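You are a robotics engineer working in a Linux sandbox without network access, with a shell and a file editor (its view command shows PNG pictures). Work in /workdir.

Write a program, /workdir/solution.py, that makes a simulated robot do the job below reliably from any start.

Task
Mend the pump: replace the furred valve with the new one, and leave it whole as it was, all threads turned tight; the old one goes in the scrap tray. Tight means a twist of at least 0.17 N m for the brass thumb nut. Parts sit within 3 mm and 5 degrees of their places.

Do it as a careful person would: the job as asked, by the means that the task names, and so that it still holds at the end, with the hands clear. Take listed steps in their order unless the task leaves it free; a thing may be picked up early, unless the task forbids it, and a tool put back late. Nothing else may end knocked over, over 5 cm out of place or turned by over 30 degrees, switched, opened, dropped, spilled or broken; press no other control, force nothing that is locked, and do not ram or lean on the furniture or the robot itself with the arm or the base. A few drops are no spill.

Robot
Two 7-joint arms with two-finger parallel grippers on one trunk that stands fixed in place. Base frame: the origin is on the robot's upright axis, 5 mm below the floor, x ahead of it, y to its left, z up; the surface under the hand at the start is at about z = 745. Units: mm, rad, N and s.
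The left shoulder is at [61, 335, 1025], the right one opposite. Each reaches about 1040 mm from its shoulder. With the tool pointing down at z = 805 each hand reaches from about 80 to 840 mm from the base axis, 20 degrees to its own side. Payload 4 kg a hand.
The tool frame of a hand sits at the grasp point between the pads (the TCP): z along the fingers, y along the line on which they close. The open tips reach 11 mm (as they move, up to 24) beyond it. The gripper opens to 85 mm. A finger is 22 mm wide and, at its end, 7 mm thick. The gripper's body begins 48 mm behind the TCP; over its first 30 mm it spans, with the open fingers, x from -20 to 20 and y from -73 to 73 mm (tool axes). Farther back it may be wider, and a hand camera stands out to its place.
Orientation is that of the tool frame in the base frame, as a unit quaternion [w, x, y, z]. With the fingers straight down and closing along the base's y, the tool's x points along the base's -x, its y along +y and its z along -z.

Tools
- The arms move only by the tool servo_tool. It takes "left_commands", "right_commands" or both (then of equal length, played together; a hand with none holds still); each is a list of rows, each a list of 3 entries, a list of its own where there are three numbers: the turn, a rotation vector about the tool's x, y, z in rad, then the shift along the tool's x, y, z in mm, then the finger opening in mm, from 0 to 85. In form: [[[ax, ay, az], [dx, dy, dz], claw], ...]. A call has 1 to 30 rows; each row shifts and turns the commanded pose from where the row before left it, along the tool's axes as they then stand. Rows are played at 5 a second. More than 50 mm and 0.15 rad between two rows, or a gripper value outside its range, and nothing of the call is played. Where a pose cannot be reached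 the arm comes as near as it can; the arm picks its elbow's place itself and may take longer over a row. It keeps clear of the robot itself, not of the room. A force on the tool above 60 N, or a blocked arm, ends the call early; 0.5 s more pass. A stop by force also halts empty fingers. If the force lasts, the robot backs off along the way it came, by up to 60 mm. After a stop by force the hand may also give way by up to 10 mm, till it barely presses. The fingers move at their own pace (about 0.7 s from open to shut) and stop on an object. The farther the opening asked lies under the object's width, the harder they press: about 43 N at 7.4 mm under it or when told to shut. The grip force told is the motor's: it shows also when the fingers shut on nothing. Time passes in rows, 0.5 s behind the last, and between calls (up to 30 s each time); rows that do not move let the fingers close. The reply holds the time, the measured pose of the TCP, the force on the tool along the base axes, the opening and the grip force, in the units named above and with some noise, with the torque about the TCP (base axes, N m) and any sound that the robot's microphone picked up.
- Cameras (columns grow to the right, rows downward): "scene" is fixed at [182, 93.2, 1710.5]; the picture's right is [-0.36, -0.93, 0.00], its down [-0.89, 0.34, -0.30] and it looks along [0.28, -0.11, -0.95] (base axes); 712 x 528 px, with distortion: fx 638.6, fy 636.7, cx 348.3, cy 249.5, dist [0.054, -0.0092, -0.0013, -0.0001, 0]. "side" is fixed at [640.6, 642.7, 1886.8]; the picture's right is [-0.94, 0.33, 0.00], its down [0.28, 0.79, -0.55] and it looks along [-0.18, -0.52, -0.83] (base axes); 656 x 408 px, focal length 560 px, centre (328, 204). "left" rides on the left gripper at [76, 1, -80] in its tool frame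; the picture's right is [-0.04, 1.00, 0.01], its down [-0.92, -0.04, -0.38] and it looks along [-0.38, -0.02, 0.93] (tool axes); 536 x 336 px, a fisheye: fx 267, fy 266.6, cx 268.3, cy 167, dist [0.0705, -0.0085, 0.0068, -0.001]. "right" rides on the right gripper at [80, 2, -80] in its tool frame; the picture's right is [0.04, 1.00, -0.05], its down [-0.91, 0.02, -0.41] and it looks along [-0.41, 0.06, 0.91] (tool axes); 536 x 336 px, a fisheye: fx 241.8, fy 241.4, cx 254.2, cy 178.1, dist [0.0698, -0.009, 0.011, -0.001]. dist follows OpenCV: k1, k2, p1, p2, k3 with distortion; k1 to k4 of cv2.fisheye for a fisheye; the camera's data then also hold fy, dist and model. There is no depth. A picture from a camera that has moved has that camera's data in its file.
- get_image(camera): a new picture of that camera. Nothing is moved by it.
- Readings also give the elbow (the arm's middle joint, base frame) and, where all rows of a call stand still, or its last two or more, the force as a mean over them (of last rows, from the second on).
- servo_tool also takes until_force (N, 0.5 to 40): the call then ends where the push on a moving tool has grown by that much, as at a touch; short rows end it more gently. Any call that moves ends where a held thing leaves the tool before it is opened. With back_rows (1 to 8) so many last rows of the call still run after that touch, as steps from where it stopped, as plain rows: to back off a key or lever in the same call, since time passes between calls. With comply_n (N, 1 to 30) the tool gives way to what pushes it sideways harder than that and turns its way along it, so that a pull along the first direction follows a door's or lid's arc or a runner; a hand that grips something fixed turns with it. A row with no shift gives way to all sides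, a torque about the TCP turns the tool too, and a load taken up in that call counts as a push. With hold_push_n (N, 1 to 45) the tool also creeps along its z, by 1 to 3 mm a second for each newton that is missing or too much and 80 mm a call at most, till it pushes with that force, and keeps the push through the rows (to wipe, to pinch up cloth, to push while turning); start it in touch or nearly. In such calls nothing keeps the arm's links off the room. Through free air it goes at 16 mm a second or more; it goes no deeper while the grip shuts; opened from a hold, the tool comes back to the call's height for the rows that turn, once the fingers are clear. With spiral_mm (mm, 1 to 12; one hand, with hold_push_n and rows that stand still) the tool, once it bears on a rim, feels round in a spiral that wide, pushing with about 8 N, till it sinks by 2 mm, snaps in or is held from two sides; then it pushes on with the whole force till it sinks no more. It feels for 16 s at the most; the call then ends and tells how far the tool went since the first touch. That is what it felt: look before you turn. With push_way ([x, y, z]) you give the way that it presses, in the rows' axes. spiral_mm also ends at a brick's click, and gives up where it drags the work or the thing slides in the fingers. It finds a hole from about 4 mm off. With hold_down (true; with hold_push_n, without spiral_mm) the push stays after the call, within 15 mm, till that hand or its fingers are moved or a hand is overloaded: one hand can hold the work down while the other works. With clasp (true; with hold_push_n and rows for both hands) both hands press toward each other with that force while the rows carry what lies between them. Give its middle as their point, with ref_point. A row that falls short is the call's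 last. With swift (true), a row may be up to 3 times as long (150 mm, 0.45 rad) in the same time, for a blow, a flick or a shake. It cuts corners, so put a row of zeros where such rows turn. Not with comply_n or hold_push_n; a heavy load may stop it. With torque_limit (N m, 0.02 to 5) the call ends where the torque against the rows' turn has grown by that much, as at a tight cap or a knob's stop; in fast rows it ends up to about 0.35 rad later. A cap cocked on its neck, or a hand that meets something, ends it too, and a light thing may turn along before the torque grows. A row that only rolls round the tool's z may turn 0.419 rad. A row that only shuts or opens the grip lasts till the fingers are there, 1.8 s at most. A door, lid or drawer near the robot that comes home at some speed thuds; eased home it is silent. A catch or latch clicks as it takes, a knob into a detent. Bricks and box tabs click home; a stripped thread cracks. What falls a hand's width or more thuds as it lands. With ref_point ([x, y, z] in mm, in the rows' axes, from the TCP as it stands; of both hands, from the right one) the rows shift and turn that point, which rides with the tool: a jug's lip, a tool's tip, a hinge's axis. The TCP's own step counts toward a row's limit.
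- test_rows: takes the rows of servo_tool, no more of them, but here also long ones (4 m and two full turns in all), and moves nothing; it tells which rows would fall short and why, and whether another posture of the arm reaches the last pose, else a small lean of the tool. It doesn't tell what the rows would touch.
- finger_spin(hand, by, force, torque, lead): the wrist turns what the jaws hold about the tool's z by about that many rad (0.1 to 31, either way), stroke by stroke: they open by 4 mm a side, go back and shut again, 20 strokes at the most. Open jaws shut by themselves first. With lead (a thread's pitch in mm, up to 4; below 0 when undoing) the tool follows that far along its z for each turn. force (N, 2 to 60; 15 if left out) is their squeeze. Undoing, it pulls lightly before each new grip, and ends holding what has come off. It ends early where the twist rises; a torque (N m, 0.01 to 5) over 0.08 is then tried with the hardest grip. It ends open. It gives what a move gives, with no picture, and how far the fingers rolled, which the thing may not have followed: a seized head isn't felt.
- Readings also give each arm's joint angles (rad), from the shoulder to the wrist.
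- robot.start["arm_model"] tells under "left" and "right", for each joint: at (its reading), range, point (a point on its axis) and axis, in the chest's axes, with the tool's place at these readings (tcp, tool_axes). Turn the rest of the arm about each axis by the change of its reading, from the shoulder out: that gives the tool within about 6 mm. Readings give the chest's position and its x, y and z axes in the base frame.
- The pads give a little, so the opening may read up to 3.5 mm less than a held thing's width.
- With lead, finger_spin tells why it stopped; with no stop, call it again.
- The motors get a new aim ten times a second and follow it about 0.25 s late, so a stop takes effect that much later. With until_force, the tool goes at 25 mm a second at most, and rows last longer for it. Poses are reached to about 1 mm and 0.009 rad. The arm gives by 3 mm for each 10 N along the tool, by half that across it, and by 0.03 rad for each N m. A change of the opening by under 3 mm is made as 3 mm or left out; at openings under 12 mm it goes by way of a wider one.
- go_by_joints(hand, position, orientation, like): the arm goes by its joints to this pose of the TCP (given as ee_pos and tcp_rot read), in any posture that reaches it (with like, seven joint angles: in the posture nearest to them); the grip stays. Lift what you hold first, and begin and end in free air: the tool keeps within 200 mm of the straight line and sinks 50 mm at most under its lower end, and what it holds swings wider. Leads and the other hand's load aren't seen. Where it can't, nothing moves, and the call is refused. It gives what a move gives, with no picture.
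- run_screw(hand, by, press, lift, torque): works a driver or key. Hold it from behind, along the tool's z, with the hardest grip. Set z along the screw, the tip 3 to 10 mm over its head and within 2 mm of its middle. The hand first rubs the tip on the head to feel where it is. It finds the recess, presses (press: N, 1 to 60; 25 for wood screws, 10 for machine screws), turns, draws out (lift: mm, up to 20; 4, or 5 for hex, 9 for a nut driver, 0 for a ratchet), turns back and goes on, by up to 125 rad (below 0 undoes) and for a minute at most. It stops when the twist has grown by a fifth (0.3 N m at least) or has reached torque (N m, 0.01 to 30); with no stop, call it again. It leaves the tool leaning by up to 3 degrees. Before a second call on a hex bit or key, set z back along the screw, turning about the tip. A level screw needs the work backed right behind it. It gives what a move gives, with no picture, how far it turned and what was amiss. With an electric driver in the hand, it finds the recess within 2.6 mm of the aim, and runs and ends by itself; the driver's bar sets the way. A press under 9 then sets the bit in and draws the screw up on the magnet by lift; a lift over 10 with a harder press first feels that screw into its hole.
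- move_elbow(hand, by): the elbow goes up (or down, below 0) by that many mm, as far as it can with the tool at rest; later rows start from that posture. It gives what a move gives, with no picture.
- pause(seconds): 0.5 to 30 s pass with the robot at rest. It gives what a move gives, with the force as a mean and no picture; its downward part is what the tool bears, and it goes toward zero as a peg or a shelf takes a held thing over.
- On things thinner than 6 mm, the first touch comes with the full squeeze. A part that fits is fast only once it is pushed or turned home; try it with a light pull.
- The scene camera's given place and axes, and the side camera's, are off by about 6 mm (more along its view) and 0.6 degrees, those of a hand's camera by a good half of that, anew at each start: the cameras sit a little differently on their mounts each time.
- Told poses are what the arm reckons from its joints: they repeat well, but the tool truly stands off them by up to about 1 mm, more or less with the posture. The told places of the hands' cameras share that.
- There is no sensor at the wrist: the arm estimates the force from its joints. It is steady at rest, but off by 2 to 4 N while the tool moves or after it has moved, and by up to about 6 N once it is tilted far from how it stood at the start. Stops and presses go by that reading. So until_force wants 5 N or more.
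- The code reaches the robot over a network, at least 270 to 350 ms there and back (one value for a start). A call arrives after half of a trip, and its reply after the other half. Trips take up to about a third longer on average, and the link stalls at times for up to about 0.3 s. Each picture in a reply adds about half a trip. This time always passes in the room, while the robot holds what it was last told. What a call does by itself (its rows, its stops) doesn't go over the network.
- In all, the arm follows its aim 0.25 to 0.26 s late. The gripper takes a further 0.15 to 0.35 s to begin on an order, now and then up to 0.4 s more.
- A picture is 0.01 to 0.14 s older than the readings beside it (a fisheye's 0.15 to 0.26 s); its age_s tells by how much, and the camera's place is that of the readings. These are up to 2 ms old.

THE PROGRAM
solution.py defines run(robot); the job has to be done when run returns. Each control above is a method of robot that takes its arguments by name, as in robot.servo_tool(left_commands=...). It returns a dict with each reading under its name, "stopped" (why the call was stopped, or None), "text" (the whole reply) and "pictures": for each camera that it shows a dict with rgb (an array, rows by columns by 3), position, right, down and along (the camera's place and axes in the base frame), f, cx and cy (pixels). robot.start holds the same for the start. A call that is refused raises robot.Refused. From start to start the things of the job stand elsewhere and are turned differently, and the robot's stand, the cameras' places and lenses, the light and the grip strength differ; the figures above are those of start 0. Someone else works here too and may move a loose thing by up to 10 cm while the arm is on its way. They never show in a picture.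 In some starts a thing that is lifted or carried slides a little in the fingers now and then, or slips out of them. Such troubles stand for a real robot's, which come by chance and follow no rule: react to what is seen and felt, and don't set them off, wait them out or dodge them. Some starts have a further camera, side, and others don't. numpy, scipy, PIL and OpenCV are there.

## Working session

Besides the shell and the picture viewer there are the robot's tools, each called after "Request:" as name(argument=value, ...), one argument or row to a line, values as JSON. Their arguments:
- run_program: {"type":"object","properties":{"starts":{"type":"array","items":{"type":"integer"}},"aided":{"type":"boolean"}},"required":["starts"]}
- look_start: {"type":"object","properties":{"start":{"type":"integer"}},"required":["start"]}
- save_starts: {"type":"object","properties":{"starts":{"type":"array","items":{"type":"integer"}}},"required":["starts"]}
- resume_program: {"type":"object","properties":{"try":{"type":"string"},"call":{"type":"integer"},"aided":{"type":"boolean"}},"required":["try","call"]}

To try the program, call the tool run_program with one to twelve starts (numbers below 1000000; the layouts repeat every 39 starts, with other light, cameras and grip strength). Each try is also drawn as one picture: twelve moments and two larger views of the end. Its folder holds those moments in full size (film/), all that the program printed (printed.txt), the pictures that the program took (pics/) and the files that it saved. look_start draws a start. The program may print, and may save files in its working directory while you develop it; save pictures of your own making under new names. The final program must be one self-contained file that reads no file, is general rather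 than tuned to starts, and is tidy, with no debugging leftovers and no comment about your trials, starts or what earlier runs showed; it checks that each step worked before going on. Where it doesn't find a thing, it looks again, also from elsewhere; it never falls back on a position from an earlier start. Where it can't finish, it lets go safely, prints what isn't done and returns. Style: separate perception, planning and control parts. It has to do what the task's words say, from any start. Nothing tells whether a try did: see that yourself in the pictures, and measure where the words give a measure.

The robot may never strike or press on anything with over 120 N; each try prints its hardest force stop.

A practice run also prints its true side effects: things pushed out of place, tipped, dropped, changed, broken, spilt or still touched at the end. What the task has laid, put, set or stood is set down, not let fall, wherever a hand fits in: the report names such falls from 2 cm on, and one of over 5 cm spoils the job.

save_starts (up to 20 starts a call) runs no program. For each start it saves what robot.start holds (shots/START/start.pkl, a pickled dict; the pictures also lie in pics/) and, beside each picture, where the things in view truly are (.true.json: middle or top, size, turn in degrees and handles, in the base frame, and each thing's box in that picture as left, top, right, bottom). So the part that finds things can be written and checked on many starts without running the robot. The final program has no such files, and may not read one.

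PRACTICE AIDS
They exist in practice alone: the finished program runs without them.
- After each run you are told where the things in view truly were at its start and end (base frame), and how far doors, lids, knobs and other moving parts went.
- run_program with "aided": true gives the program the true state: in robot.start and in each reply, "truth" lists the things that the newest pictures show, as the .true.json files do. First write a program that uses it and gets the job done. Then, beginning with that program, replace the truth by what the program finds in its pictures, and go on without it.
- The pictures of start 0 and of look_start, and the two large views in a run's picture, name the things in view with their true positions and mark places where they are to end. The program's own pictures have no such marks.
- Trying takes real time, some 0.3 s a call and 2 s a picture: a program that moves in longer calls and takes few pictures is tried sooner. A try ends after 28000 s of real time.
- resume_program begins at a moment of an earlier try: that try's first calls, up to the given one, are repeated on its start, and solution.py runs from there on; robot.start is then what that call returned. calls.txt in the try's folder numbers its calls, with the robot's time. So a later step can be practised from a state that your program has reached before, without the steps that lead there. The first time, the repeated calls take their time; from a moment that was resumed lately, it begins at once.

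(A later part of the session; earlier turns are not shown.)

Request:
run_program(
  starts=[22,28,12,26,6,141,242,343,444,545,646,747],
)

```text
start 22: the program ran to its end; ended at 1168 s after 380 calls; force stops 0; side effects: none; picture: runs/022_start22/film.png
truly, at the start (base frame, mm): valve middle [437.0, 292.0, 761.0], turned -170.0 degrees; pump head middle [472.0, 106.0, 867.0], turned -87.0 degrees; brass thumb nut middle [512.0, 108.0, 866.0], turned -130.0 degrees; brass thumb nut middle [430.0, 143.0, 865.0], turned -87.0 degrees; brass thumb nut middle [434.0, 65.0, 866.0], turned -17.0 degrees; pump scrap top [453.0, -53.0, 752.0], turned -84.0 degrees; spacer tube middle [417.0, -215.0, 801.0], turned -86.0 degrees; scrap tray middle [453.0, -53.0, 760.0], turned -84.0 degrees; spacer tube middle [421.0, -269.0, 801.0], turned -86.0 degrees; sealing washer middle [350.0, -241.0, 753.0], turned -85.0 degrees; spacer tube middle [424.0, -323.0, 801.0], turned -86.0 degrees; spacer holder middle [421.0, -269.0, 763.0], turned -86.0 degrees
truly, at the end (base frame, mm): valve middle [462.0, 105.0, 850.0], turned -147.0 degrees; pump head middle [472.0, 106.0, 867.0], turned -87.0 degrees; brass thumb nut middle [512.0, 108.0, 865.0], turned 48.0 degrees; brass thumb nut middle [430.0, 143.0, 865.0], turned -24.0 degrees; brass thumb nut middle [434.0, 65.0, 865.0], turned 121.0 degrees; furred valve middle [453.0, -54.0, 764.0], turned -87.0 degrees; pump scrap top [453.0, -53.0, 752.0], turned -84.0 degrees; fly screen middle [582.0, -634.0, 782.0], turned -117.0 degrees; fan wheel middle [481.0, -716.0, 758.0], turned -87.0 degrees; thumb nut middle [337.0, -435.0, 756.0], turned -78.0 degrees; vent base middle [591.0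, -460.0, 797.0], turned -116.0 degrees; sealing washer middle [366.0, -395.0, 753.0], turned -109.0 degrees; spacer tube middle [424.0, -323.0, 801.0], turned -86.0 degrees; sealing washer middle [322.0, -357.0, 753.0], turned -48.0 degrees; spacer tube middle [421.0, -269.0, 801.0], turned -86.0 degrees; white plug middle [707.0, 534.0, 755.0], turned -87.0 degrees
Setback: the pump head has shifted in the fingers.
The pump is mended.
real 1284 s, clock 1168, calls 380

start 28: the program ran to its end; ended at 1221 s after 409 calls; force stops 0; side effects: none; picture: runs/022_start28/film.png
truly, at the start (base frame, mm): valve middle [519.0, 314.0, 751.0], turned -49.0 degrees; pump head middle [449.0, 150.0, 856.0], turned -77.0 degrees; brass thumb nut middle [488.0, 159.0, 855.0], turned -77.0 degrees; brass thumb nut middle [402.0, 179.0, 856.0], turned 48.0 degrees; brass thumb nut middle [419.0, 103.0, 855.0], turned 62.0 degrees; pump scrap top [482.0, 9.0, 743.0], turned -71.0 degrees; spacer tube middle [444.0, -193.0, 790.0], turned -61.0 degrees; scrap tray middle [482.0, 9.0, 752.0], turned -71.0 degrees; spacer tube middle [469.0, -238.0, 790.0], turned -61.0 degrees; sealing washer middle [366.0, -231.0, 743.0], turned -113.0 degrees; spacer tube middle [494.0, -284.0, 790.0], turned -61.0 degrees; leaflet middle [722.0, 219.0, 881.0], turned -81.0 degrees; spacer holder middle [469.0, -238.0, 753.0], turned -61.0 degrees; vent dome middle [618.0, -124.0, 760.0], turned -71.0 degrees
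truly, at the end (base frame, mm): valve middle [440.0, 148.0, 840.0], turned -77.0 degrees; pump head middle [449.0, 151.0, 856.0], turned -77.0 degrees; brass thumb nut middle [488.0, 159.0, 855.0], turned -163.0 degrees; brass thumb nut middle [402.0, 179.0, 855.0], turned 65.0 degrees; brass thumb nut middle [419.0, 103.0, 855.0], turned 23.0 degrees; furred valve middle [485.0, 9.0, 755.0], turned -78.0 degrees; pump scrap top [482.0, 9.0, 743.0], turned -71.0 degrees; thumb nut middle [414.0, -453.0, 747.0], turned -76.0 degrees; white plug middle [607.0, 612.0, 746.0], turned -77.0 degrees; fan wheel middle [600.0, -658.0, 750.0], turned -77.0 degrees; sealing washer middle [401.0, -398.0, 743.0], turned -61.0 degrees; red plug middle [622.0, 544.0, 746.0], turned -77.0 degrees; spacer tube middle [494.0, -284.0, 790.0], turned -61.0 degrees; vent base middle [648.0, -411.0, 788.0], turned -54.0 degrees; sealing washer middle [371.0, -308.0, 743.0], turned -25.0 degrees; fly screen middle [756.0, -629.0, 778.0], turned -51.0 degrees
Setback: the pump head has shifted in the fingers.
Setback: the thumb nut is no longer where it was.
The pump is mended.
real 1290 s, clock 1221, calls 409

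start 12: the program ran to its end; ended at 1126 s after 364 calls; force stops 0; side effects: none; picture: runs/022_start12/film.png
truly, at the start (base frame, mm): valve middle [420.0, 72.0, 748.0], turned -114.0 degrees; pump head middle [528.0, 65.0, 851.0], turned -83.0 degrees; brass thumb nut middle [567.0, 69.0, 849.0], turned -83.0 degrees; brass thumb nut middle [485.0, 98.0, 851.0], turned 90.0 degrees; brass thumb nut middle [493.0, 22.0, 851.0], turned 77.0 degrees; pump scrap top [537.0, -107.0, 740.0], turned -85.0 degrees; spacer tube middle [499.0, -255.0, 786.0], turned -83.0 degrees; spacer tube middle [505.0, -307.0, 786.0], turned -83.0 degrees; scrap tray middle [537.0, -107.0, 749.0], turned -85.0 degrees; spacer tube middle [511.0, -359.0, 786.0], turned -83.0 degrees; sealing washer middle [441.0, -311.0, 740.0], turned -46.0 degrees; spacer holder middle [505.0, -307.0, 750.0], turned -83.0 degrees; sealing washer middle [407.0, -385.0, 740.0], turned -99.0 degrees
truly, at the end (base frame, mm): valve middle [519.0, 63.0, 834.0], turned -143.0 degrees; pump head middle [528.0, 65.0, 851.0], turned -83.0 degrees; brass thumb nut middle [567.0, 69.0, 849.0], turned 144.0 degrees; brass thumb nut middle [485.0, 98.0, 849.0], turned 61.0 degrees; brass thumb nut middle [493.0, 22.0, 849.0], turned -110.0 degrees; furred valve middle [537.0, -108.0, 752.0], turned -83.0 degrees; pump scrap top [537.0, -107.0, 740.0], turned -85.0 degrees; thumb nut middle [487.0, -518.0, 744.0], turned -72.0 degrees; spacer tube middle [511.0, -359.0, 786.0], turned -83.0 degrees; sealing washer middle [461.0, -413.0, 740.0], turned -51.0 degrees; sealing washer middle [407.0, -385.0, 740.0], turned -99.0 degrees; vent base middle [634.0, -515.0, 785.0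], turned -79.0 degrees; spacer tube middle [505.0, -307.0, 786.0], turned -83.0 degrees; fan wheel middle [588.0, -755.0, 746.0], turned -83.0 degrees; sealing washer middle [441.0, -311.0, 740.0], turned -46.0 degrees; spacer holder middle [505.0, -307.0, 750.0], turned -83.0 degrees
The pump is mended.
real 1292 s, clock 1126, calls 364

start 26: the program ran to its end; ended at 1205 s after 416 calls; force stops 0; side effects: none; picture: runs/022_start26/film.png
truly, at the start (base frame, mm): valve middle [455.0, 149.0, 744.0], turned -24.0 degrees; pump head middle [468.0, -5.0, 842.0], turned -99.0 degrees; brass thumb nut middle [505.0, -11.0, 841.0], turned -99.0 degrees; brass thumb nut middle [436.0, 37.0, 841.0], turned -99.0 degrees; brass thumb nut middle [425.0, -35.0, 842.0], turned -32.0 degrees; pump scrap top [446.0, -165.0, 736.0], turned -85.0 degrees; spacer tube middle [343.0, -260.0, 780.0], turned -90.0 degrees; spacer tube middle [343.0, -310.0, 780.0], turned -90.0 degrees; scrap tray middle [446.0, -165.0, 745.0], turned -85.0 degrees; spacer tube middle [342.0, -359.0, 780.0], turned -90.0 degrees; spacer holder middle [343.0, -310.0, 745.0], turned -90.0 degrees; vent dome middle [498.0, -344.0, 753.0], turned -67.0 degrees; sealing washer middle [278.0, -319.0, 736.0], turned -119.0 degrees
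truly, at the end (base frame, mm): valve middle [459.0, -3.0, 827.0], turned -39.0 degrees; pump head middle [468.0, -5.0, 842.0], turned -99.0 degrees; brass thumb nut middle [505.0, -11.0, 841.0], turned -54.0 degrees; brass thumb nut middle [436.0, 37.0, 841.0], turned -65.0 degrees; brass thumb nut middle [425.0, -35.0, 841.0], turned 88.0 degrees; furred valve middle [444.0, -166.0, 748.0], turned -99.0 degrees; pump scrap top [446.0, -165.0, 736.0], turned -85.0 degrees; vent base middle [430.0, -617.0, 781.0], turned -82.0 degrees; fly screen middle [422.0, -785.0, 767.0], turned -76.0 degrees; spacer tube middle [342.0, -359.0, 780.0], turned -90.0 degrees; sealing washer middle [256.0, -488.0, 736.0], turned -131.0 degrees; thumb nut middle [215.0, -554.0, 740.0], turned -73.0 degrees; leaflet middle [744.0, -581.0, 870.0], turned -101.0 degrees; sealing washer middle [266.0, -435.0, 736.0], turned -67.0 degrees; vent dome middle [498.0, -344.0, 753.0], turned -67.0 degrees; spacer tube middle [343.0, -310.0, 780.0], turned -90.0 degrees
Setback: the pump head slipped out of the fingers.
Setback: the thumb nut slipped out of the fingers.
The pump is mended.
real 1358 s, clock 1205, calls 416

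start 6: the program ran to its end; ended at 1214 s after 416 calls; force stops 0; side effects: none; picture: runs/022_start6/film.png
truly, at the start (base frame, mm): valve middle [428.0, 21.0, 750.0], turned -141.0 degrees; pump head middle [495.0, -59.0, 852.0], turned -99.0 degrees; brass thumb nut middle [533.0, -65.0, 851.0], turned -99.0 degrees; brass thumb nut middle [463.0, -15.0, 851.0], turned -99.0 degrees; brass thumb nut middle [451.0, -90.0, 851.0], turned -99.0 degrees; pump scrap top [584.0, -171.0, 743.0], turned 131.0 degrees; spacer tube middle [373.0, -404.0, 786.0], turned -96.0 degrees; spacer tube middle [368.0, -453.0, 786.0], turned -96.0 degrees; sealing washer middle [275.0, -352.0, 743.0], turned -125.0 degrees; scrap tray middle [584.0, -171.0, 751.0], turned 131.0 degrees; spacer tube middle [362.0, -501.0, 786.0], turned -96.0 degrees
truly, at the end (base frame, mm): valve middle [486.0, -57.0, 836.0], turned -159.0 degrees; pump head middle [495.0, -58.0, 852.0], turned -99.0 degrees; brass thumb nut middle [533.0, -65.0, 851.0], turned 133.0 degrees; brass thumb nut middle [463.0, -15.0, 851.0], turned 137.0 degrees; brass thumb nut middle [451.0, -90.0, 851.0], turned -88.0 degrees; furred valve middle [585.0, -171.0, 754.0], turned -99.0 degrees; pump scrap top [584.0, -171.0, 743.0], turned 131.0 degrees; spacer tube middle [362.0, -501.0, 786.0], turned -96.0 degrees; spacer tube middle [368.0, -453.0, 786.0], turned -96.0 degrees; vent base middle [465.0, -626.0, 787.0], turned -137.0 degrees; spacer tube middle [373.0, -404.0, 786.0], turned -96.0 degrees; thumb nut middle [309.0, -626.0, 746.0], turned -66.0 degrees; sealing washer middle [312.0, -549.0, 743.0], turned -70.0 degrees; spacer holder middle [368.0, -453.0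, 751.0], turned -96.0 degrees; vent dome middle [557.0, -429.0, 758.0], turned -55.0 degrees; sealing washer middle [310.0, -435.0, 743.0], turned -57.0 degrees
Setback: the thumb nut slipped out of the fingers.
The pump is mended.
real 1373 s, clock 1214, calls 416

start 141: the program ran to its end; ended at 1371 s after 476 calls; force stops 0; side effects: none; picture: runs/022_start141/film.png
truly, at the start (base frame, mm): valve middle [390.0, 17.0, 750.0], turned -105.0 degrees; pump head middle [472.0, -4.0, 852.0], turned -99.0 degrees; brass thumb nut middle [510.0, -10.0, 852.0], turned 80.0 degrees; brass thumb nut middle [439.0, 40.0, 851.0], turned -99.0 degrees; brass thumb nut middle [427.0, -36.0, 851.0], turned -99.0 degrees; pump scrap top [593.0, 2.0, 742.0], turned 150.0 degrees; spacer tube middle [312.0, -261.0, 786.0], turned -73.0 degrees; spacer tube middle [327.0, -309.0, 786.0], turned -73.0 degrees; spacer tube middle [341.0, -356.0, 786.0], turned -73.0 degrees; red plug middle [779.0, 297.0, 744.0], turned -99.0 degrees; scrap tray middle [593.0, 2.0, 750.0], turned 150.0 degrees; spacer holder middle [327.0, -309.0, 751.0], turned -73.0 degrees; white plug middle [789.0, 366.0, 744.0], turned -99.0 degrees; vent dome middle [551.0, -377.0, 759.0], turned -20.0 degrees
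truly, at the end (base frame, mm): valve middle [462.0, -2.0, 836.0], turned -99.0 degrees; pump head middle [472.0, -4.0, 852.0], turned -99.0 degrees; brass thumb nut middle [510.0, -10.0, 851.0], turned -10.0 degrees; brass thumb nut middle [439.0, 40.0, 851.0], turned 35.0 degrees; brass thumb nut middle [427.0, -36.0, 851.0], turned 42.0 degrees; furred valve middle [594.0, 3.0, 753.0], turned -99.0 degrees; pump scrap top [593.0, 2.0, 742.0], turned 150.0 degrees; vent base middle [379.0, -568.0, 786.0], turned -54.0 degrees; spacer tube middle [341.0, -356.0, 786.0], turned -73.0 degrees; fly screen middle [493.0, -806.0, 772.0], turned -138.0 degrees; sealing washer middle [257.0, -501.0, 742.0], turned -144.0 degrees; thumb nut middle [223.0, -546.0, 745.0], turned -93.0 degrees; vent dome middle [551.0, -377.0, 759.0], turned -20.0 degrees; sealing washer middle [287.0, -400.0, 742.0], turned -64.0 degrees; leaflet middle [749.0, -624.0, 871.0], turned -99.0 degrees; spacer tube middle [327.0, -309.0, 786.0], turned -73.0 degrees
Setback: the thumb nut is not to be seen.
Setback: the fingers missed the thumb nut.
The pump is mended.
real 1534 s, clock 1371, calls 476

start 242: the program ran to its end; ended at 1069 s after 360 calls; force stops 0; side effects: none; picture: runs/022_start242/film.png
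truly, at the start (base frame, mm): valve middle [573.0, -28.0, 757.0], turned 67.0 degrees; pump head middle [492.0, -109.0, 854.0], turned -98.0 degrees; brass thumb nut middle [529.0, -114.0, 853.0], turned -98.0 degrees; brass thumb nut middle [460.0, -68.0, 854.0], turned -156.0 degrees; brass thumb nut middle [450.0, -140.0, 853.0], turned -98.0 degrees; pump scrap top [512.0, -243.0, 749.0], turned 92.0 degrees; spacer tube middle [372.0, -443.0, 791.0], turned -70.0 degrees; spacer tube middle [388.0, -488.0, 791.0], turned -70.0 degrees; scrap tray middle [512.0, -243.0, 757.0], turned 92.0 degrees; spacer tube middle [404.0, -532.0, 791.0], turned -70.0 degrees; spacer holder middle [388.0, -488.0, 758.0], turned -70.0 degrees; sealing washer middle [306.0, -443.0, 749.0], turned -106.0 degrees; vent dome middle [567.0, -498.0, 765.0], turned -77.0 degrees; sealing washer middle [274.0, -499.0, 749.0], turned -102.0 degrees
truly, at the end (base frame, mm): valve middle [484.0, -108.0, 839.0], turned 82.0 degrees; pump head middle [492.0, -110.0, 854.0], turned -98.0 degrees; brass thumb nut middle [529.0, -114.0, 853.0], turned 147.0 degrees; brass thumb nut middle [460.0, -68.0, 853.0], turned 119.0 degrees; brass thumb nut middle [450.0, -140.0, 853.0], turned 139.0 degrees; furred valve middle [514.0, -243.0, 760.0], turned -98.0 degrees; pump scrap top [512.0, -243.0, 749.0], turned 92.0 degrees; spacer tube middle [404.0, -532.0, 791.0], turned -70.0 degrees; spacer tube middle [388.0, -488.0, 791.0], turned -70.0 degrees; spacer tube middle [372.0, -443.0, 791.0], turned -70.0 degrees; vent base middle [468.0, -677.0, 794.0], turned -124.0 degrees; spacer holder middle [388.0, -488.0, 758.0], turned -70.0 degrees; sealing washer middle [311.0, -562.0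, 749.0], turned -125.0 degrees; vent dome middle [567.0, -498.0, 765.0], turned -77.0 degrees; thumb nut middle [311.0, -704.0, 753.0], turned -133.0 degrees; sealing washer middle [274.0, -499.0, 749.0], turned -102.0 degrees
The pump is mended.
real 1213 s, clock 1068, calls 360

start 343: the program ran to its end; ended at 1251 s after 410 calls; force stops 0; side effects: none; picture: runs/022_start343/film.png
truly, at the start (base frame, mm): valve middle [457.0, 195.0, 743.0], turned 70.0 degrees; pump head middle [431.0, 27.0, 842.0], turned -86.0 degrees; brass thumb nut middle [468.0, 30.0, 841.0], turned -169.0 degrees; brass thumb nut middle [390.0, 61.0, 841.0], turned -86.0 degrees; brass thumb nut middle [396.0, -12.0, 841.0], turned -86.0 degrees; pump scrap top [425.0, -143.0, 736.0], turned -85.0 degrees; spacer tube middle [404.0, -253.0, 778.0], turned -91.0 degrees; spacer tube middle [404.0, -300.0, 778.0], turned -91.0 degrees; scrap tray middle [425.0, -143.0, 744.0], turned -85.0 degrees; spacer tube middle [403.0, -347.0, 778.0], turned -91.0 degrees; spacer holder middle [404.0, -300.0, 744.0], turned -91.0 degrees; vent dome middle [551.0, -279.0, 751.0], turned -87.0 degrees; sealing washer middle [288.0, -328.0, 736.0], turned -48.0 degrees; sealing washer middle [329.0, -370.0, 736.0], turned -121.0 degrees
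truly, at the end (base frame, mm): valve middle [422.0, 26.0, 826.0], turned 94.0 degrees; pump head middle [430.0, 28.0, 842.0], turned -86.0 degrees; brass thumb nut middle [468.0, 30.0, 841.0], turned -9.0 degrees; brass thumb nut middle [390.0, 61.0, 841.0], turned 5.0 degrees; brass thumb nut middle [396.0, -12.0, 841.0], turned 0.0 degrees; furred valve middle [425.0, -145.0, 747.0], turned -86.0 degrees; pump scrap top [425.0, -143.0, 736.0], turned -85.0 degrees; thumb nut middle [382.0, -567.0, 740.0], turned -114.0 degrees; vent base middle [523.0, -519.0, 781.0], turned -122.0 degrees; sealing washer middle [312.0, -489.0, 736.0], turned -72.0 degrees; spacer tube middle [403.0, -347.0, 778.0], turned -91.0 degrees; fan wheel middle [461.0, -794.0, 743.0], turned -86.0 degrees; spacer tube middle [404.0, -300.0, 778.0], turned -91.0 degrees; sealing washer middle [329.0, -370.0, 736.0], turned -121.0 degrees; white plug middle [655.0, 461.0, 739.0], turned -86.0 degrees; fly screen middle [628.0, -794.0, 768.0], turned -63.0 degrees
The pump is mended.
real 1503 s, clock 1251, calls 410

start 444: the program ran to its end; ended at 1249 s after 394 calls; force stops 0; side effects: none; picture: runs/022_start444/film.png
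truly, at the start (base frame, mm): valve middle [467.0, 175.0, 747.0], turned 108.0 degrees; pump head middle [488.0, -2.0, 846.0], turned -93.0 degrees; brass thumb nut middle [526.0, -4.0, 845.0], turned -93.0 degrees; brass thumb nut middle [453.0, 37.0, 845.0], turned -161.0 degrees; brass thumb nut middle [449.0, -36.0, 846.0], turned -98.0 degrees; pump scrap top [380.0, -135.0, 740.0], turned -60.0 degrees; spacer tube middle [402.0, -318.0, 787.0], turned -76.0 degrees; scrap tray middle [380.0, -135.0, 748.0], turned -60.0 degrees; spacer tube middle [414.0, -369.0, 787.0], turned -76.0 degrees; sealing washer middle [327.0, -308.0, 740.0], turned -93.0 degrees; spacer tube middle [427.0, -420.0, 787.0], turned -76.0 degrees; spacer holder middle [414.0, -369.0, 750.0], turned -76.0 degrees; vent dome middle [575.0, -328.0, 756.0], turned -107.0 degrees; sealing washer middle [298.0, -380.0, 740.0], turned -57.0 degrees
truly, at the end (base frame, mm): valve middle [480.0, -2.0, 830.0], turned 87.0 degrees; pump head middle [489.0, -2.0, 846.0], turned -93.0 degrees; brass thumb nut middle [526.0, -4.0, 845.0], turned -7.0 degrees; brass thumb nut middle [453.0, 37.0, 845.0], turned -40.0 degrees; brass thumb nut middle [449.0, -36.0, 845.0], turned 134.0 degrees; furred valve middle [378.0, -136.0, 751.0], turned -93.0 degrees; pump scrap top [380.0, -135.0, 740.0], turned -60.0 degrees; spacer tube middle [427.0, -420.0, 787.0], turned -76.0 degrees; vent base middle [444.0, -610.0, 785.0], turned -87.0 degrees; thumb nut middle [334.0, -537.0, 744.0], turned -143.0 degrees; spacer tube middle [414.0, -369.0, 787.0], turned -76.0 degrees; sealing washer middle [291.0, -477.0, 740.0], turned -150.0 degrees; spacer tube middle [402.0, -318.0, 787.0], turned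 -76.0 degrees; spacer holder middle [414.0, -369.0, 750.0], turned -76.0 degrees; fly screen middle [546.0, -809.0, 774.0], turned -103.0 degrees; fan wheel middle [408.0, -820.0, 746.0], turned -93.0 degrees
The pump is mended.
real 1395 s, clock 1249, calls 394

start 545: the program ran to its end; ended at 1043 s after 356 calls; force stops 0; side effects: none; picture: runs/022_start545/film.png
truly, at the start (base frame, mm): valve middle [333.0, 75.0, 752.0], turned 161.0 degrees; pump head middle [455.0, 17.0, 853.0], turned -92.0 degrees; brass thumb nut middle [494.0, 16.0, 851.0], turned -92.0 degrees; brass thumb nut middle [418.0, 56.0, 851.0], turned -2.0 degrees; brass thumb nut middle [416.0, -19.0, 852.0], turned 149.0 degrees; pump scrap top [575.0, -14.0, 744.0], turned 75.0 degrees; spacer tube middle [370.0, -302.0, 792.0], turned -61.0 degrees; spacer tube middle [396.0, -349.0, 792.0], turned -61.0 degrees; scrap tray middle [575.0, -14.0, 752.0], turned 75.0 degrees; spacer tube middle [422.0, -395.0, 792.0], turned -61.0 degrees; spacer holder middle [396.0, -349.0, 754.0], turned -61.0 degrees; vent dome middle [576.0, -318.0, 759.0], turned -84.0 degrees; sealing washer middle [322.0, -362.0, 744.0], turned -122.0 degrees
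truly, at the end (base frame, mm): valve middle [446.0, 18.0, 836.0], turned 149.0 degrees; pump head middle [456.0, 17.0, 853.0], turned -92.0 degrees; brass thumb nut middle [494.0, 16.0, 851.0], turned 67.0 degrees; brass thumb nut middle [418.0, 56.0, 851.0], turned 119.0 degrees; brass thumb nut middle [416.0, -19.0, 851.0], turned -11.0 degrees; furred valve middle [575.0, -12.0, 755.0], turned -92.0 degrees; pump scrap top [575.0, -14.0, 744.0], turned 75.0 degrees; spacer tube middle [422.0, -395.0, 792.0], turned -61.0 degrees; vent base middle [512.0, -516.0, 789.0], turned -92.0 degrees; thumb nut middle [333.0, -516.0, 748.0], turned -37.0 degrees; spacer tube middle [396.0, -349.0, 792.0], turned -61.0 degrees; sealing washer middle [271.0, -498.0, 744.0], turned -50.0 degrees; fly screen middle [594.0, -738.0, 774.0], turned -62.0 degrees; fan wheel middle [398.0, -803.0, 750.0], turned -92.0 degrees; sealing washer middle [281.0, -409.0, 744.0], turned -91.0 degrees; spacer tube middle [370.0, -302.0, 792.0], turned -61.0 degrees
The pump is mended.
real 1231 s, clock 1043, calls 356

start 646: the program ran to its end; ended at 1205 s after 402 calls; force stops 0; side effects: none; picture: runs/022_start646/film.png
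truly, at the start (base frame, mm): valve middle [437.0, 292.0, 761.0], turned -170.0 degrees; pump head middle [472.0, 106.0, 867.0], turned -87.0 degrees; brass thumb nut middle [512.0, 108.0, 866.0], turned -130.0 degrees; brass thumb nut middle [430.0, 143.0, 865.0], turned -87.0 degrees; brass thumb nut middle [434.0, 65.0, 866.0], turned -17.0 degrees; pump scrap top [453.0, -53.0, 752.0], turned -84.0 degrees; spacer tube middle [417.0, -215.0, 801.0], turned -86.0 degrees; spacer tube middle [421.0, -269.0, 801.0], turned -86.0 degrees; scrap tray middle [453.0, -53.0, 760.0], turned -84.0 degrees; spacer tube middle [424.0, -323.0, 801.0], turned -86.0 degrees; spacer holder middle [421.0, -269.0, 763.0], turned -86.0 degrees; sealing washer middle [350.0, -241.0, 753.0], turned -85.0 degrees; vent dome middle [619.0, -246.0, 767.0], turned -104.0 degrees; red plug middle [710.0, 464.0, 755.0], turned -87.0 degrees; sealing washer middle [322.0, -357.0, 753.0], turned -48.0 degrees
truly, at the end (base frame, mm): valve middle [462.0, 105.0, 850.0], turned -147.0 degrees; pump head middle [472.0, 106.0, 867.0], turned -87.0 degrees; brass thumb nut middle [512.0, 108.0, 865.0], turned 15.0 degrees; brass thumb nut middle [430.0, 143.0, 865.0], turned -36.0 degrees; brass thumb nut middle [434.0, 65.0, 865.0], turned 119.0 degrees; furred valve middle [453.0, -54.0, 764.0], turned -87.0 degrees; pump scrap top [453.0, -53.0, 752.0], turned -84.0 degrees; fly screen middle [582.0, -634.0, 782.0], turned -117.0 degrees; fan wheel middle [481.0, -715.0, 758.0], turned -87.0 degrees; thumb nut middle [337.0, -435.0, 756.0], turned -78.0 degrees; vent base middle [591.0, -460.0, 797.0], turned -116.0 degrees; sealing washer middle [366.0, -395.0, 753.0], turned -109.0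 degrees; spacer tube middle [424.0, -323.0, 801.0], turned -86.0 degrees; sealing washer middle [322.0, -357.0, 753.0], turned -48.0 degrees; spacer tube middle [421.0, -269.0, 801.0], turned -86.0 degrees; white plug middle [707.0, 534.0, 755.0], turned -87.0 degrees
Setback: the pump head slipped out of the fingers.
Setback: the fingers missed the new valve.
The pump is mended.
real 1358 s, clock 1204, calls 402

start 747: the program ran to its end; ended at 1453 s after 594 calls; force stops 0; side effects: none; picture: runs/022_start747/film.png
truly, at the start (base frame, mm): valve middle [428.0, 21.0, 750.0], turned -141.0 degrees; pump head middle [495.0, -59.0, 852.0], turned -99.0 degrees; brass thumb nut middle [533.0, -65.0, 851.0], turned -99.0 degrees; brass thumb nut middle [463.0, -15.0, 851.0], turned -99.0 degrees; brass thumb nut middle [451.0, -90.0, 851.0], turned -99.0 degrees; pump scrap top [584.0, -171.0, 743.0], turned 131.0 degrees; spacer tube middle [373.0, -404.0, 786.0], turned -96.0 degrees; spacer tube middle [368.0, -453.0, 786.0], turned -96.0 degrees; vent dome middle [557.0, -429.0, 758.0], turned -55.0 degrees; spacer tube middle [362.0, -501.0, 786.0], turned -96.0 degrees; spacer holder middle [368.0, -453.0, 751.0], turned -96.0 degrees; scrap tray middle [584.0, -171.0, 751.0], turned 131.0 degrees; sealing washer middle [275.0, -352.0, 743.0], turned -125.0 degrees; sealing washer middle [310.0, -435.0, 743.0], turned -57.0 degrees; sealing washer middle [312.0, -549.0, 743.0], turned -70.0 degrees
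truly, at the end (base frame, mm): valve middle [486.0, -57.0, 836.0], turned -159.0 degrees; pump head middle [495.0, -59.0, 852.0], turned -99.0 degrees; brass thumb nut middle [533.0, -65.0, 851.0], turned 138.0 degrees; brass thumb nut middle [160.0, 117.0, 53.0], turned 64.0 degrees; brass thumb nut middle [352.0, -89.0, 746.0], turned 137.0 degrees; furred valve middle [586.0, -168.0, 754.0], turned -99.0 degrees; pump scrap top [584.0, -171.0, 743.0], turned 131.0 degrees; spacer tube middle [362.0, -501.0, 786.0], turned -96.0 degrees; spacer tube middle [368.0, -453.0, 786.0], turned -96.0 degrees; vent base middle [465.0, -626.0, 787.0], turned -137.0 degrees; spacer tube middle [373.0, -404.0, 786.0], turned -96.0 degrees; thumb nut middle [309.0, -626.0, 746.0], turned -66.0 degrees; sealing washer middle [312.0, -549.0, 743.0], turned -70.0 degrees; spacer holder middle [368.0, -453.0, 751.0], turned -96.0 degrees; vent dome middle [557.0, -429.0, 758.0], turned -55.0 degrees; sealing washer middle [310.0, -435.0, 743.0], turned -57.0 degrees
Setback: the thumb nut slipped out of the fingers.
Setback: stopped in row 2 (right hand): the held thing left the tool; the commanded pose is now the measured one.
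Setback: the thumb nut slipped out of the fingers.
Setback: the thumb nut is not to be seen.
Setback: the thumb nut is not to be seen.
Setback: the thumb nut is not to be seen.
Setback: the thumb nut is not to be seen.
Setback: the thumb nut is not to be seen.
Not done: screw on thumb nut 2; screw on thumb nut 3; see that the furred valve is still in the tray.
real 1644 s, clock 1452, calls 594
```

```bash
cd /workdir && cat dev/lg.sh; grep -n "^ *[0-9]* *[0-9.]* *!" runs/022_start747/log.txt | head -30; sh dev/lg.sh 022_start747 "slipped" 30 60 1 230
```

```text
# lg.sh run pattern before after [nth] [width]
f=/workdir/runs/$1/log.txt; n=$(grep -n -- "$2" $f | sed -n "${5:-1}p" | cut -d: -f1); sed -n "$((n-$3)),$((n+$4))p" $f | sed 's/  */ /g;s/the force on the tool changed.*/FORCE/;s/the torque grew.*/TORQUE/;s/ (\(left\|right\) hand)//;s/ q \[[^]]*\]//' | cut -c1-${6:-150}
203: 109  349.6     ! approach Trouble('the thumb nut slipped out of the fingers')
204: 109  349.6    ! set_down Trouble('the thumb nut slipped out of the fingers')
205: 109  349.6   ! park Trouble('the thumb nut slipped out of the fingers')
209: 110  350.6    ! locate Trouble('stopped in row 2 (right hand): the held thing left the tool; the commanded pose is now the measured one')
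210: 110  350.6   ! retrieve Trouble('stopped in row 2 (right hand): the held thing left the tool; the commanded pose is now the measured one')
613: 301  842.9   ! start_thread Trouble('the thumb nut slipped out of the fingers')
730: 361  969.7    ! locate Trouble('the thumb nut is not to be seen')
731: 361  969.7   ! fetch Trouble('the thumb nut is not to be seen')
848: 421 1096.7    ! locate Trouble('the thumb nut is not to be seen')
849: 421 1096.7   ! fetch Trouble('the thumb nut is not to be seen')
963: 479 1215.4    ! locate Trouble('the thumb nut is not to be seen')
964: 479 1215.4   ! fetch Trouble('the thumb nut is not to be seen')
1077: 536 1330.0    ! locate Trouble('the thumb nut is not to be seen')
1078: 536 1330.0   ! fetch Trouble('the thumb nut is not to be seen')
1191: 593 1448.1    ! locate Trouble('the thumb nut is not to be seen')
1192: 593 1448.1   ! fetch Trouble('the thumb nut is not to be seen')
 94 288.2 . r 2 [463. -15.1 848.5] y8 l0.1 F [ -2.5 1.8 -11.1] T 0.01 w 23.2 g 40.0
 94 288.2 < thread_holds True
 95 295.4 . r 18 [462.8 -14.8 848.5] y68 l0.2 F [-3. -0.1 -2.4] T 0.08 w 23.2 g 39.4
 96 300.4 . r 14 [463.1 -15.1 849.7] y8 l0.2 F [-5.2 -0.1 -1.8] T 0.08 w 23.2 g 39.4
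 96 300.4 > thread_holds
 97 301.6 . r 2 [463.1 -15.1 849.7] y8 l0.0 F [ -2.6 1.7 -13.6] T 0.13 w 23.2 g 39.9
 97 301.6 < thread_holds True
 98 308.7 . r 18 [462.7 -15.2 849.4] y68 l0.2 F [-2.5 0.1 -1.4] T 0.16 w 23.2 g 39.3
 99 313.8 . r 14 [462.6 -15.1 850.3] y8 l0.0 F [-3.8 0.9 -2.2] T 0.0 w 23.2 g 39.9
 99 313.8 > thread_holds
 100 315.0 . r 2 [462.6 -15. 850.3] y8 l0.1 F [ -1.8 3.1 -11.6] T 0.03 w 23.2 g 39.4
 100 315.0 < thread_holds True
 101 322.0 . r 18 [462.6 -14.7 849.8] y68 l0.1 F [-2.5 -0.5 -2.6] T 0.06 w 23.2 g 40.0
 102 327.0 . r 14 [463.4 -15.1 850.9] y8 l0.2 F [-5.1 -0.2 -1.9] T -0.05 w 23.2 g 39.9
 102 327.0 > thread_holds
 103 328.2 . r 2 [463.4 -15.1 850.9] y8 l0.2 F [ -2.8 1.1 -13.4] T -0.03 w 23.2 g 40.2
 103 328.2 < thread_holds True
 104 335.3 . r 18 [463. -15. 851.] y68 l0.2 F [-1.8 -0.1 -2.6] T 0.07 w 23.2 g 40.5
 105 340.4 . r 14 [463.3 -15.4 851.6] y8 l0.3 F [-2.1 0.8 -1.7] T -0.02 w 23.2 g 40.0
 105 340.4 > thread_holds
 106 341.6 . r 2 [463.1 -15.1 857. ] y8 l0.1 F [-1.5 -0.5 -3.4] T 0.01 w 23.2 g 39.8
 106 341.6 < thread_holds False
 106 341.6 > approach [462.4 -15.4 868.6] 10
 107 343.1 . r 3 [462.9 -15.9 868.5] y8 l0.2 F [-1.7 0.6 -2.4] T -0.08 w 23.2 g 39.4
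 107 343.1 < approach False
 107 343.1 > park
 107 343.1 > set_down [503.8 76.8 738.3]
 108 347.3 . r 17 [504. 76.9 776. ] y-52 l0.1 F [-1. 0.7 -2. ] T 0.09 w 23.2 g 39.8
 108 347.3 > approach [503.8 76.8 751.3]
 109 349.6 . r 5 [504.3 76.8 752.7] y-52 l0.1 F [-1.9 1.3 -1.9] T 0.09 w 0.0 g 29.4 stopped in row 5: the held thing left the tool; the commanded pose is now the measured one
 109 349.6 ! approach Trouble('the thumb nut slipped out of the fingers')
 109 349.6 ! set_down Trouble('the thumb nut slipped out of the fingers')
 109 349.6 ! park Trouble('the thumb nut slipped out of the fingers')
 109 349.6 > retrieve thumb nut
 109 349.6 > locate thumb nut
 110 350.6 . r 8 [503.8 76.1 784.8] y-52 l0.1 F [-2.1 -0.4 -3. ] T -0.1 w 0.0 g 29.3 stopped in row 2: the held thing left the tool; the commanded pose is now the measured one
 110 350.6 ! locate Trouble('stopped in row 2: the held thing left the tool; the commanded pose is now the measured one')
 110 350.6 ! retrieve Trouble('stopped in row 2: the held thing left the tool; the commanded pose is now the measured one')
 110 350.6 > retrieve thumb nut
 110 350.6 > locate thumb nut
 111 352.6 . r 6 [504. 76.8 903. ] y-52 l0.1 F [-0.7 0.1 -1.8] T -0.01 w 85.1 g 0.1
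 112 352.6 PIC 17 search []
 112 352.6 > candidates thumb nut View
 112 352.6 < candidates [Pose([502.7 83.4 738.3] yaw 0.0 tilt 0.0 s0.56)]
 112 352.6 > measure thumb nut Pose([502.7 83.4 738.3] yaw 0.0 tilt 0.0 s0.56)
 113 355.6 . r 7 [547.1 77.8 903.7] y-97 l0.3 F [-2.9 0.2 -0.9] T -0.04 w 85.1 g 0.0
 114 355.6 PIC 18 measure []
 115 357.5 . r 3 [458.7 88.7 904. ] y-97 l0.2 F [-1.2 -1.5 -0.4] T 0.02 w 85.1 g 0.0
 116 357.5 PIC 19 measure []
 116 357.5 fit thumb nut 2 rays d [-0.7 -0.6 -0.7] dyaw 0.0 [Pose([502. 82.8 737.6] yaw 0.0 tilt 0.0 s0.00) 0.01]
 116 357.5 < measure Pose([502. 82.8 737.6] yaw 0.0 tilt 0.0 s0.00)
 116 357.5 < attempt True
 116 357.5 > attempt free_hand remove_nut{'index': 2}
 116 357.5 > choose_spot thumb nut
 117 362.0 . r 16 [354.1 -90. 903.4] y14 l0.1 F [-2.6 0.6 -3.3] T 0.09 w 85.1 g 0.0
 118 362.0 PIC 20 choose_spot []
 118 362.0 > take_hold_of_nut 2 -2.62
 118 362.0 > take_hold thumb nut -5.21
 119 369.4 . r 30 [420.4 -89.8 903.6] y161 l0.1 F [-2.4 -0.5 -1.1] T -0.12 w 33.6 g 0.0
 120 373.6 . r 17 [451.5 -89.9 863.4] y62 l0.1 F [-1.9 -0.3 -2. ] T 0.14 w 33.6 g 0.1
 120 373.6 > approach [450.9 -89.9 845.1]
 121 375.2 . r 4 [451. -90. 845.2] y62 l0.1 F [-2.2 0.1 -1.6] T 0.01 w 33.6 g 0.1
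 121 375.2 < approach False
 122 376.8 . r 1 [450.7 -89.8 845.2] y62 l0.0 F [-3.1 -0.3 -0.3] T -0.02 w 23.6 g 39.8
 122 376.8 > unscrew 2
 123 382.3 . r 14 [451.2 -89.9 846.2] y2 l0.3 F [-2.7 0.1 -0.6] T 0.02 w 23.2 g 39.2
 123 382.3 > thread_holds
 124 383.4 . r 2 [451.2 -89.9 846.2] y1 l0.3 F [ -1. 2.1 -14.1] T 0.02 w 23.2 g 40.0
 124 383.4 < thread_holds True
 125 390.2 . r 18 [451.3 -89.5 846.2] y61 l0.4 F [-1.6 0.5 -1.8] T -0.04 w 23.2 g 39.6
 126 395.3 . r 14 [451.5 -90. 847.2] y2 l0.1 F [-5.3 -3.5 -1.8] T -0.03 w 23.2 g 40.0
 126 395.3 > thread_holds
 127 396.5 . r 2 [451.5 -90. 847.2] y2 l0.2 F [ -2.6 -0.6 -14.3] T -0.02 w 23.2 g 40.0
 127 396.5 < thread_holds True
 128 403.4 . r 18 [451.2 -89.7 846.8] y62 l0.4 F [-1.5 -1. -2.7] T 0.03 w 23.2 g 39.9
 129 408.3 . r 14 [451.6 -90. 847.7] y2 l0.6 F [-4.6 -1.6 -1.9] T -0.06 w 23.2 g 40.3
 129 408.3 > thread_holds
 130 409.5 . r 2 [451.6 -90. 847.7] y2 l0.2 F [ -1.9 0.5 -14.2] T -0.02 w 23.2 g 40.2
 130 409.5 < thread_holds True
 131 416.6 . r 18 [451.4 -89.5 847.9] y62 l0.1 F [-1.6 2.8 -2. ] T 0.06 w 23.2 g 39.9
 132 421.5 . r 14 [451.6 -90. 849.1] y2 l0.5 F [-5.5 0.8 -2.4] T 0.15 w 23.2 g 40.5
 132 421.5 > thread_holds
 133 422.7 . r 2 [451.6 -90. 849.1] y2 l0.3 F [ -3. 2.7 -15. ] T 0.19 w 23.2 g 39.6
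 133 422.7 < thread_holds True
 134 429.7 . r 18 [451.4 -89.5 848.6] y62 l0.1 F [-3.1 2.3 -1.1] T -0.04 w 23.2 g 40.1
 135 434.6 . r 14 [451.9 -89.8 849.6] y2 l0.2 F [-3.6 -0.6 -1.1] T 0.03 w 23.2 g 40.0
 135 434.6 > thread_holds
 136 435.8 . r 2 [451.8 -89.9 849.6] y1 l0.2 F [ 0.8 2.4 -12.1] T 0.02 w 23.2 g 39.8
 136 435.8 < thread_holds True
 137 442.9 . r 18 [451.3 -89.6 849.2] y62 l0.3 F [-3. 0.1 -1.6] T 0.05 w 23.2 g 39.6
 138 447.8 . r 14 [451.4 -90. 850.3] y2 l0.3 F [-7.1 -0.1 -0.8] T -0.12 w 23.2 g 39.6
```

```bash
cd /workdir && sh dev/lg.sh 022_start747 "! start_thread" 22 8 1 200; echo ------; grep -n "^ *[0-9]* *[0-9.]* *!" runs/022_start{141,646,26,6,28,22}/log.txt | cut -c1-170; grep -h -o "sound.*\|crack.*\|thud.*" runs/022_start*/log.txt | sort | uniq -c
```

```text
 290 826.5 PIC 52 search []
 290 826.5 > candidates thumb nut View
 290 826.5 < candidates [Pose([502.5 82.8 738.3] yaw 0.0 tilt 0.0 s0.58)]
 290 826.5 > measure thumb nut Pose([502.5 82.8 738.3] yaw 0.0 tilt 0.0 s0.58)
 291 829.0 . r 4 [547.6 77.1 904.3] y-97 l0.1 F [-2.3 1.8 -3.5] T 0.0 w 85.1 g 0.1
 292 829.0 PIC 53 measure []
 293 830.9 . r 3 [457.4 88.3 903.5] y-97 l0.2 F [-1.4 0.8 -1.2] T 0.05 w 85.1 g 0.1
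 294 830.9 PIC 54 measure []
 294 830.9 fit thumb nut 2 rays d [-0.6 -0.1 -1.5] dyaw 0.0 [Pose([501.9 82.7 736.8] yaw 0.0 tilt 0.0 s0.00) 0.02]
 294 830.9 < measure Pose([501.9 82.7 736.8] yaw 0.0 tilt 0.0 s0.00)
 294 830.9 > pick_up thumb nut -1.05 0.00
 295 834.6 . r 12 [502.4 82.5 794.8] y-60 l0.1 F [-3.8 1. -1.3] T -0.04 w 37.2 g 0.1
 296 834.6 PIC 55 pick_up []
 296 834.6 fit thumb nut 1 rays d [ 0.1 0.4 -0. ] dyaw 0.0 [Pose([502.1 83.1 738.3] yaw 0.0 tilt 0.0 s0.00) 0.00]
 297 836.5 . r 3 [501.9 82.9 760.2] y-60 l0.1 F [-2.5 2. -1.5] T -0.03 w 37.2 g 0.0
 297 836.5 > approach [502.1 83.1 740.3]
 298 838.3 . r 5 [502.3 83.5 740.1] y-60 l0.1 F [-2.3 1.6 -1.2] T -0.03 w 37.2 g 0.0
 298 838.3 < approach False
 299 839.9 . r 1 [502.3 83.5 740.1] y-60 l0.1 F [-1.9 1.8 -1.1] T -0.04 w 23.2 g 39.4
 300 841.1 . r 2 [502.2 83.6 745.2] y-60 l0.1 F [-2.6 0.3 -3.5] T -0.12 w 23.2 g 40.1
 300 841.1 > start_thread 1
 301 842.9 . r 19 [502.4 82.7 890.1] y-60 l0.1 F [-2.5 0.6 -2.2] T 0.02 w 0.0 g 31.3 stopped in row 6: the held thing left the tool; the commanded pose is now the measured one
 301 842.9 ! start_thread Trouble('the thumb nut slipped out of the fingers')
 301 842.9 > fetch thumb nut [462.4 -15.4 857.2]
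 301 842.9 > locate thumb nut
 302 844.8 . r 3 [502.1 82.5 903.6] y-60 l0.0 F [-4. 0.3 -2.9] T -0.11 w 85.1 g 0.1 heard: thud, thud
 303 844.8 PIC 56 search []
 303 844.8 > candidates thumb nut View
 303 844.8 < candidates []
 304 848.2 . r 9 [503.3 81.9 963.9] y-2 l0.0 F [-1.8 1.3 -3.7] T 0.06 w 85.1 g 0.1
 305 848.2 PIC 57 search []
------
runs/022_start141/log.txt:679: 344  963.0    ! locate Trouble('the thumb nut is not to be seen')
runs/022_start141/log.txt:680: 344  963.0   ! fetch Trouble('the thumb nut is not to be seen')
runs/022_start141/log.txt:705: 357  986.2    ! pick_up Trouble('the fingers missed the thumb nut')
runs/022_start141/log.txt:706: 357  986.2   ! fetch Trouble('the fingers missed the thumb nut')
runs/022_start646/log.txt:292: 148  478.6    ! set_down Trouble('the pump head slipped out of the fingers')
runs/022_start646/log.txt:293: 148  478.6   ! park Trouble('the pump head slipped out of the fingers')
runs/022_start646/log.txt:377: 185  542.5    ! pick_up Trouble('the fingers missed the new valve')
runs/022_start646/log.txt:378: 185  542.5   ! fetch Trouble('the fingers missed the new valve')
runs/022_start26/log.txt:410: 199  568.6   ! insert Trouble('the pump head slipped out of the fingers')
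runs/022_start26/log.txt:478: 230  627.1   ! start_thread Trouble('the thumb nut slipped out of the fingers')
runs/022_start6/log.txt:715: 361 1044.8   ! start_thread Trouble('the thumb nut slipped out of the fingers')
runs/022_start28/log.txt:426: 211  611.7    ! check_hold Trouble('the pump head has shifted in the fingers')
runs/022_start28/log.txt:427: 211  611.7   ! insert Trouble('the pump head has shifted in the fingers')
runs/022_start28/log.txt:502: 244  686.6    ! pick_up Trouble('the thumb nut is no longer where it was')
runs/022_start28/log.txt:503: 244  686.6   ! fetch Trouble('the thumb nut is no longer where it was')
runs/022_start22/log.txt:420: 203  583.3    ! check_hold Trouble('the pump head has shifted in the fingers')
runs/022_start22/log.txt:421: 203  583.3   ! insert Trouble('the pump head has shifted in the fingers')
      1 thud stopped in row 6 (left hand): the held thing left the tool; the commanded pose is now the measured one
      1 thud stopped in row 6 (right hand): the held thing left the tool; the commanded pose is now the measured one
      1 thud stopped in row 9 (left hand): the held thing left the tool; the commanded pose is now the measured one
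      1 thud, thud
```

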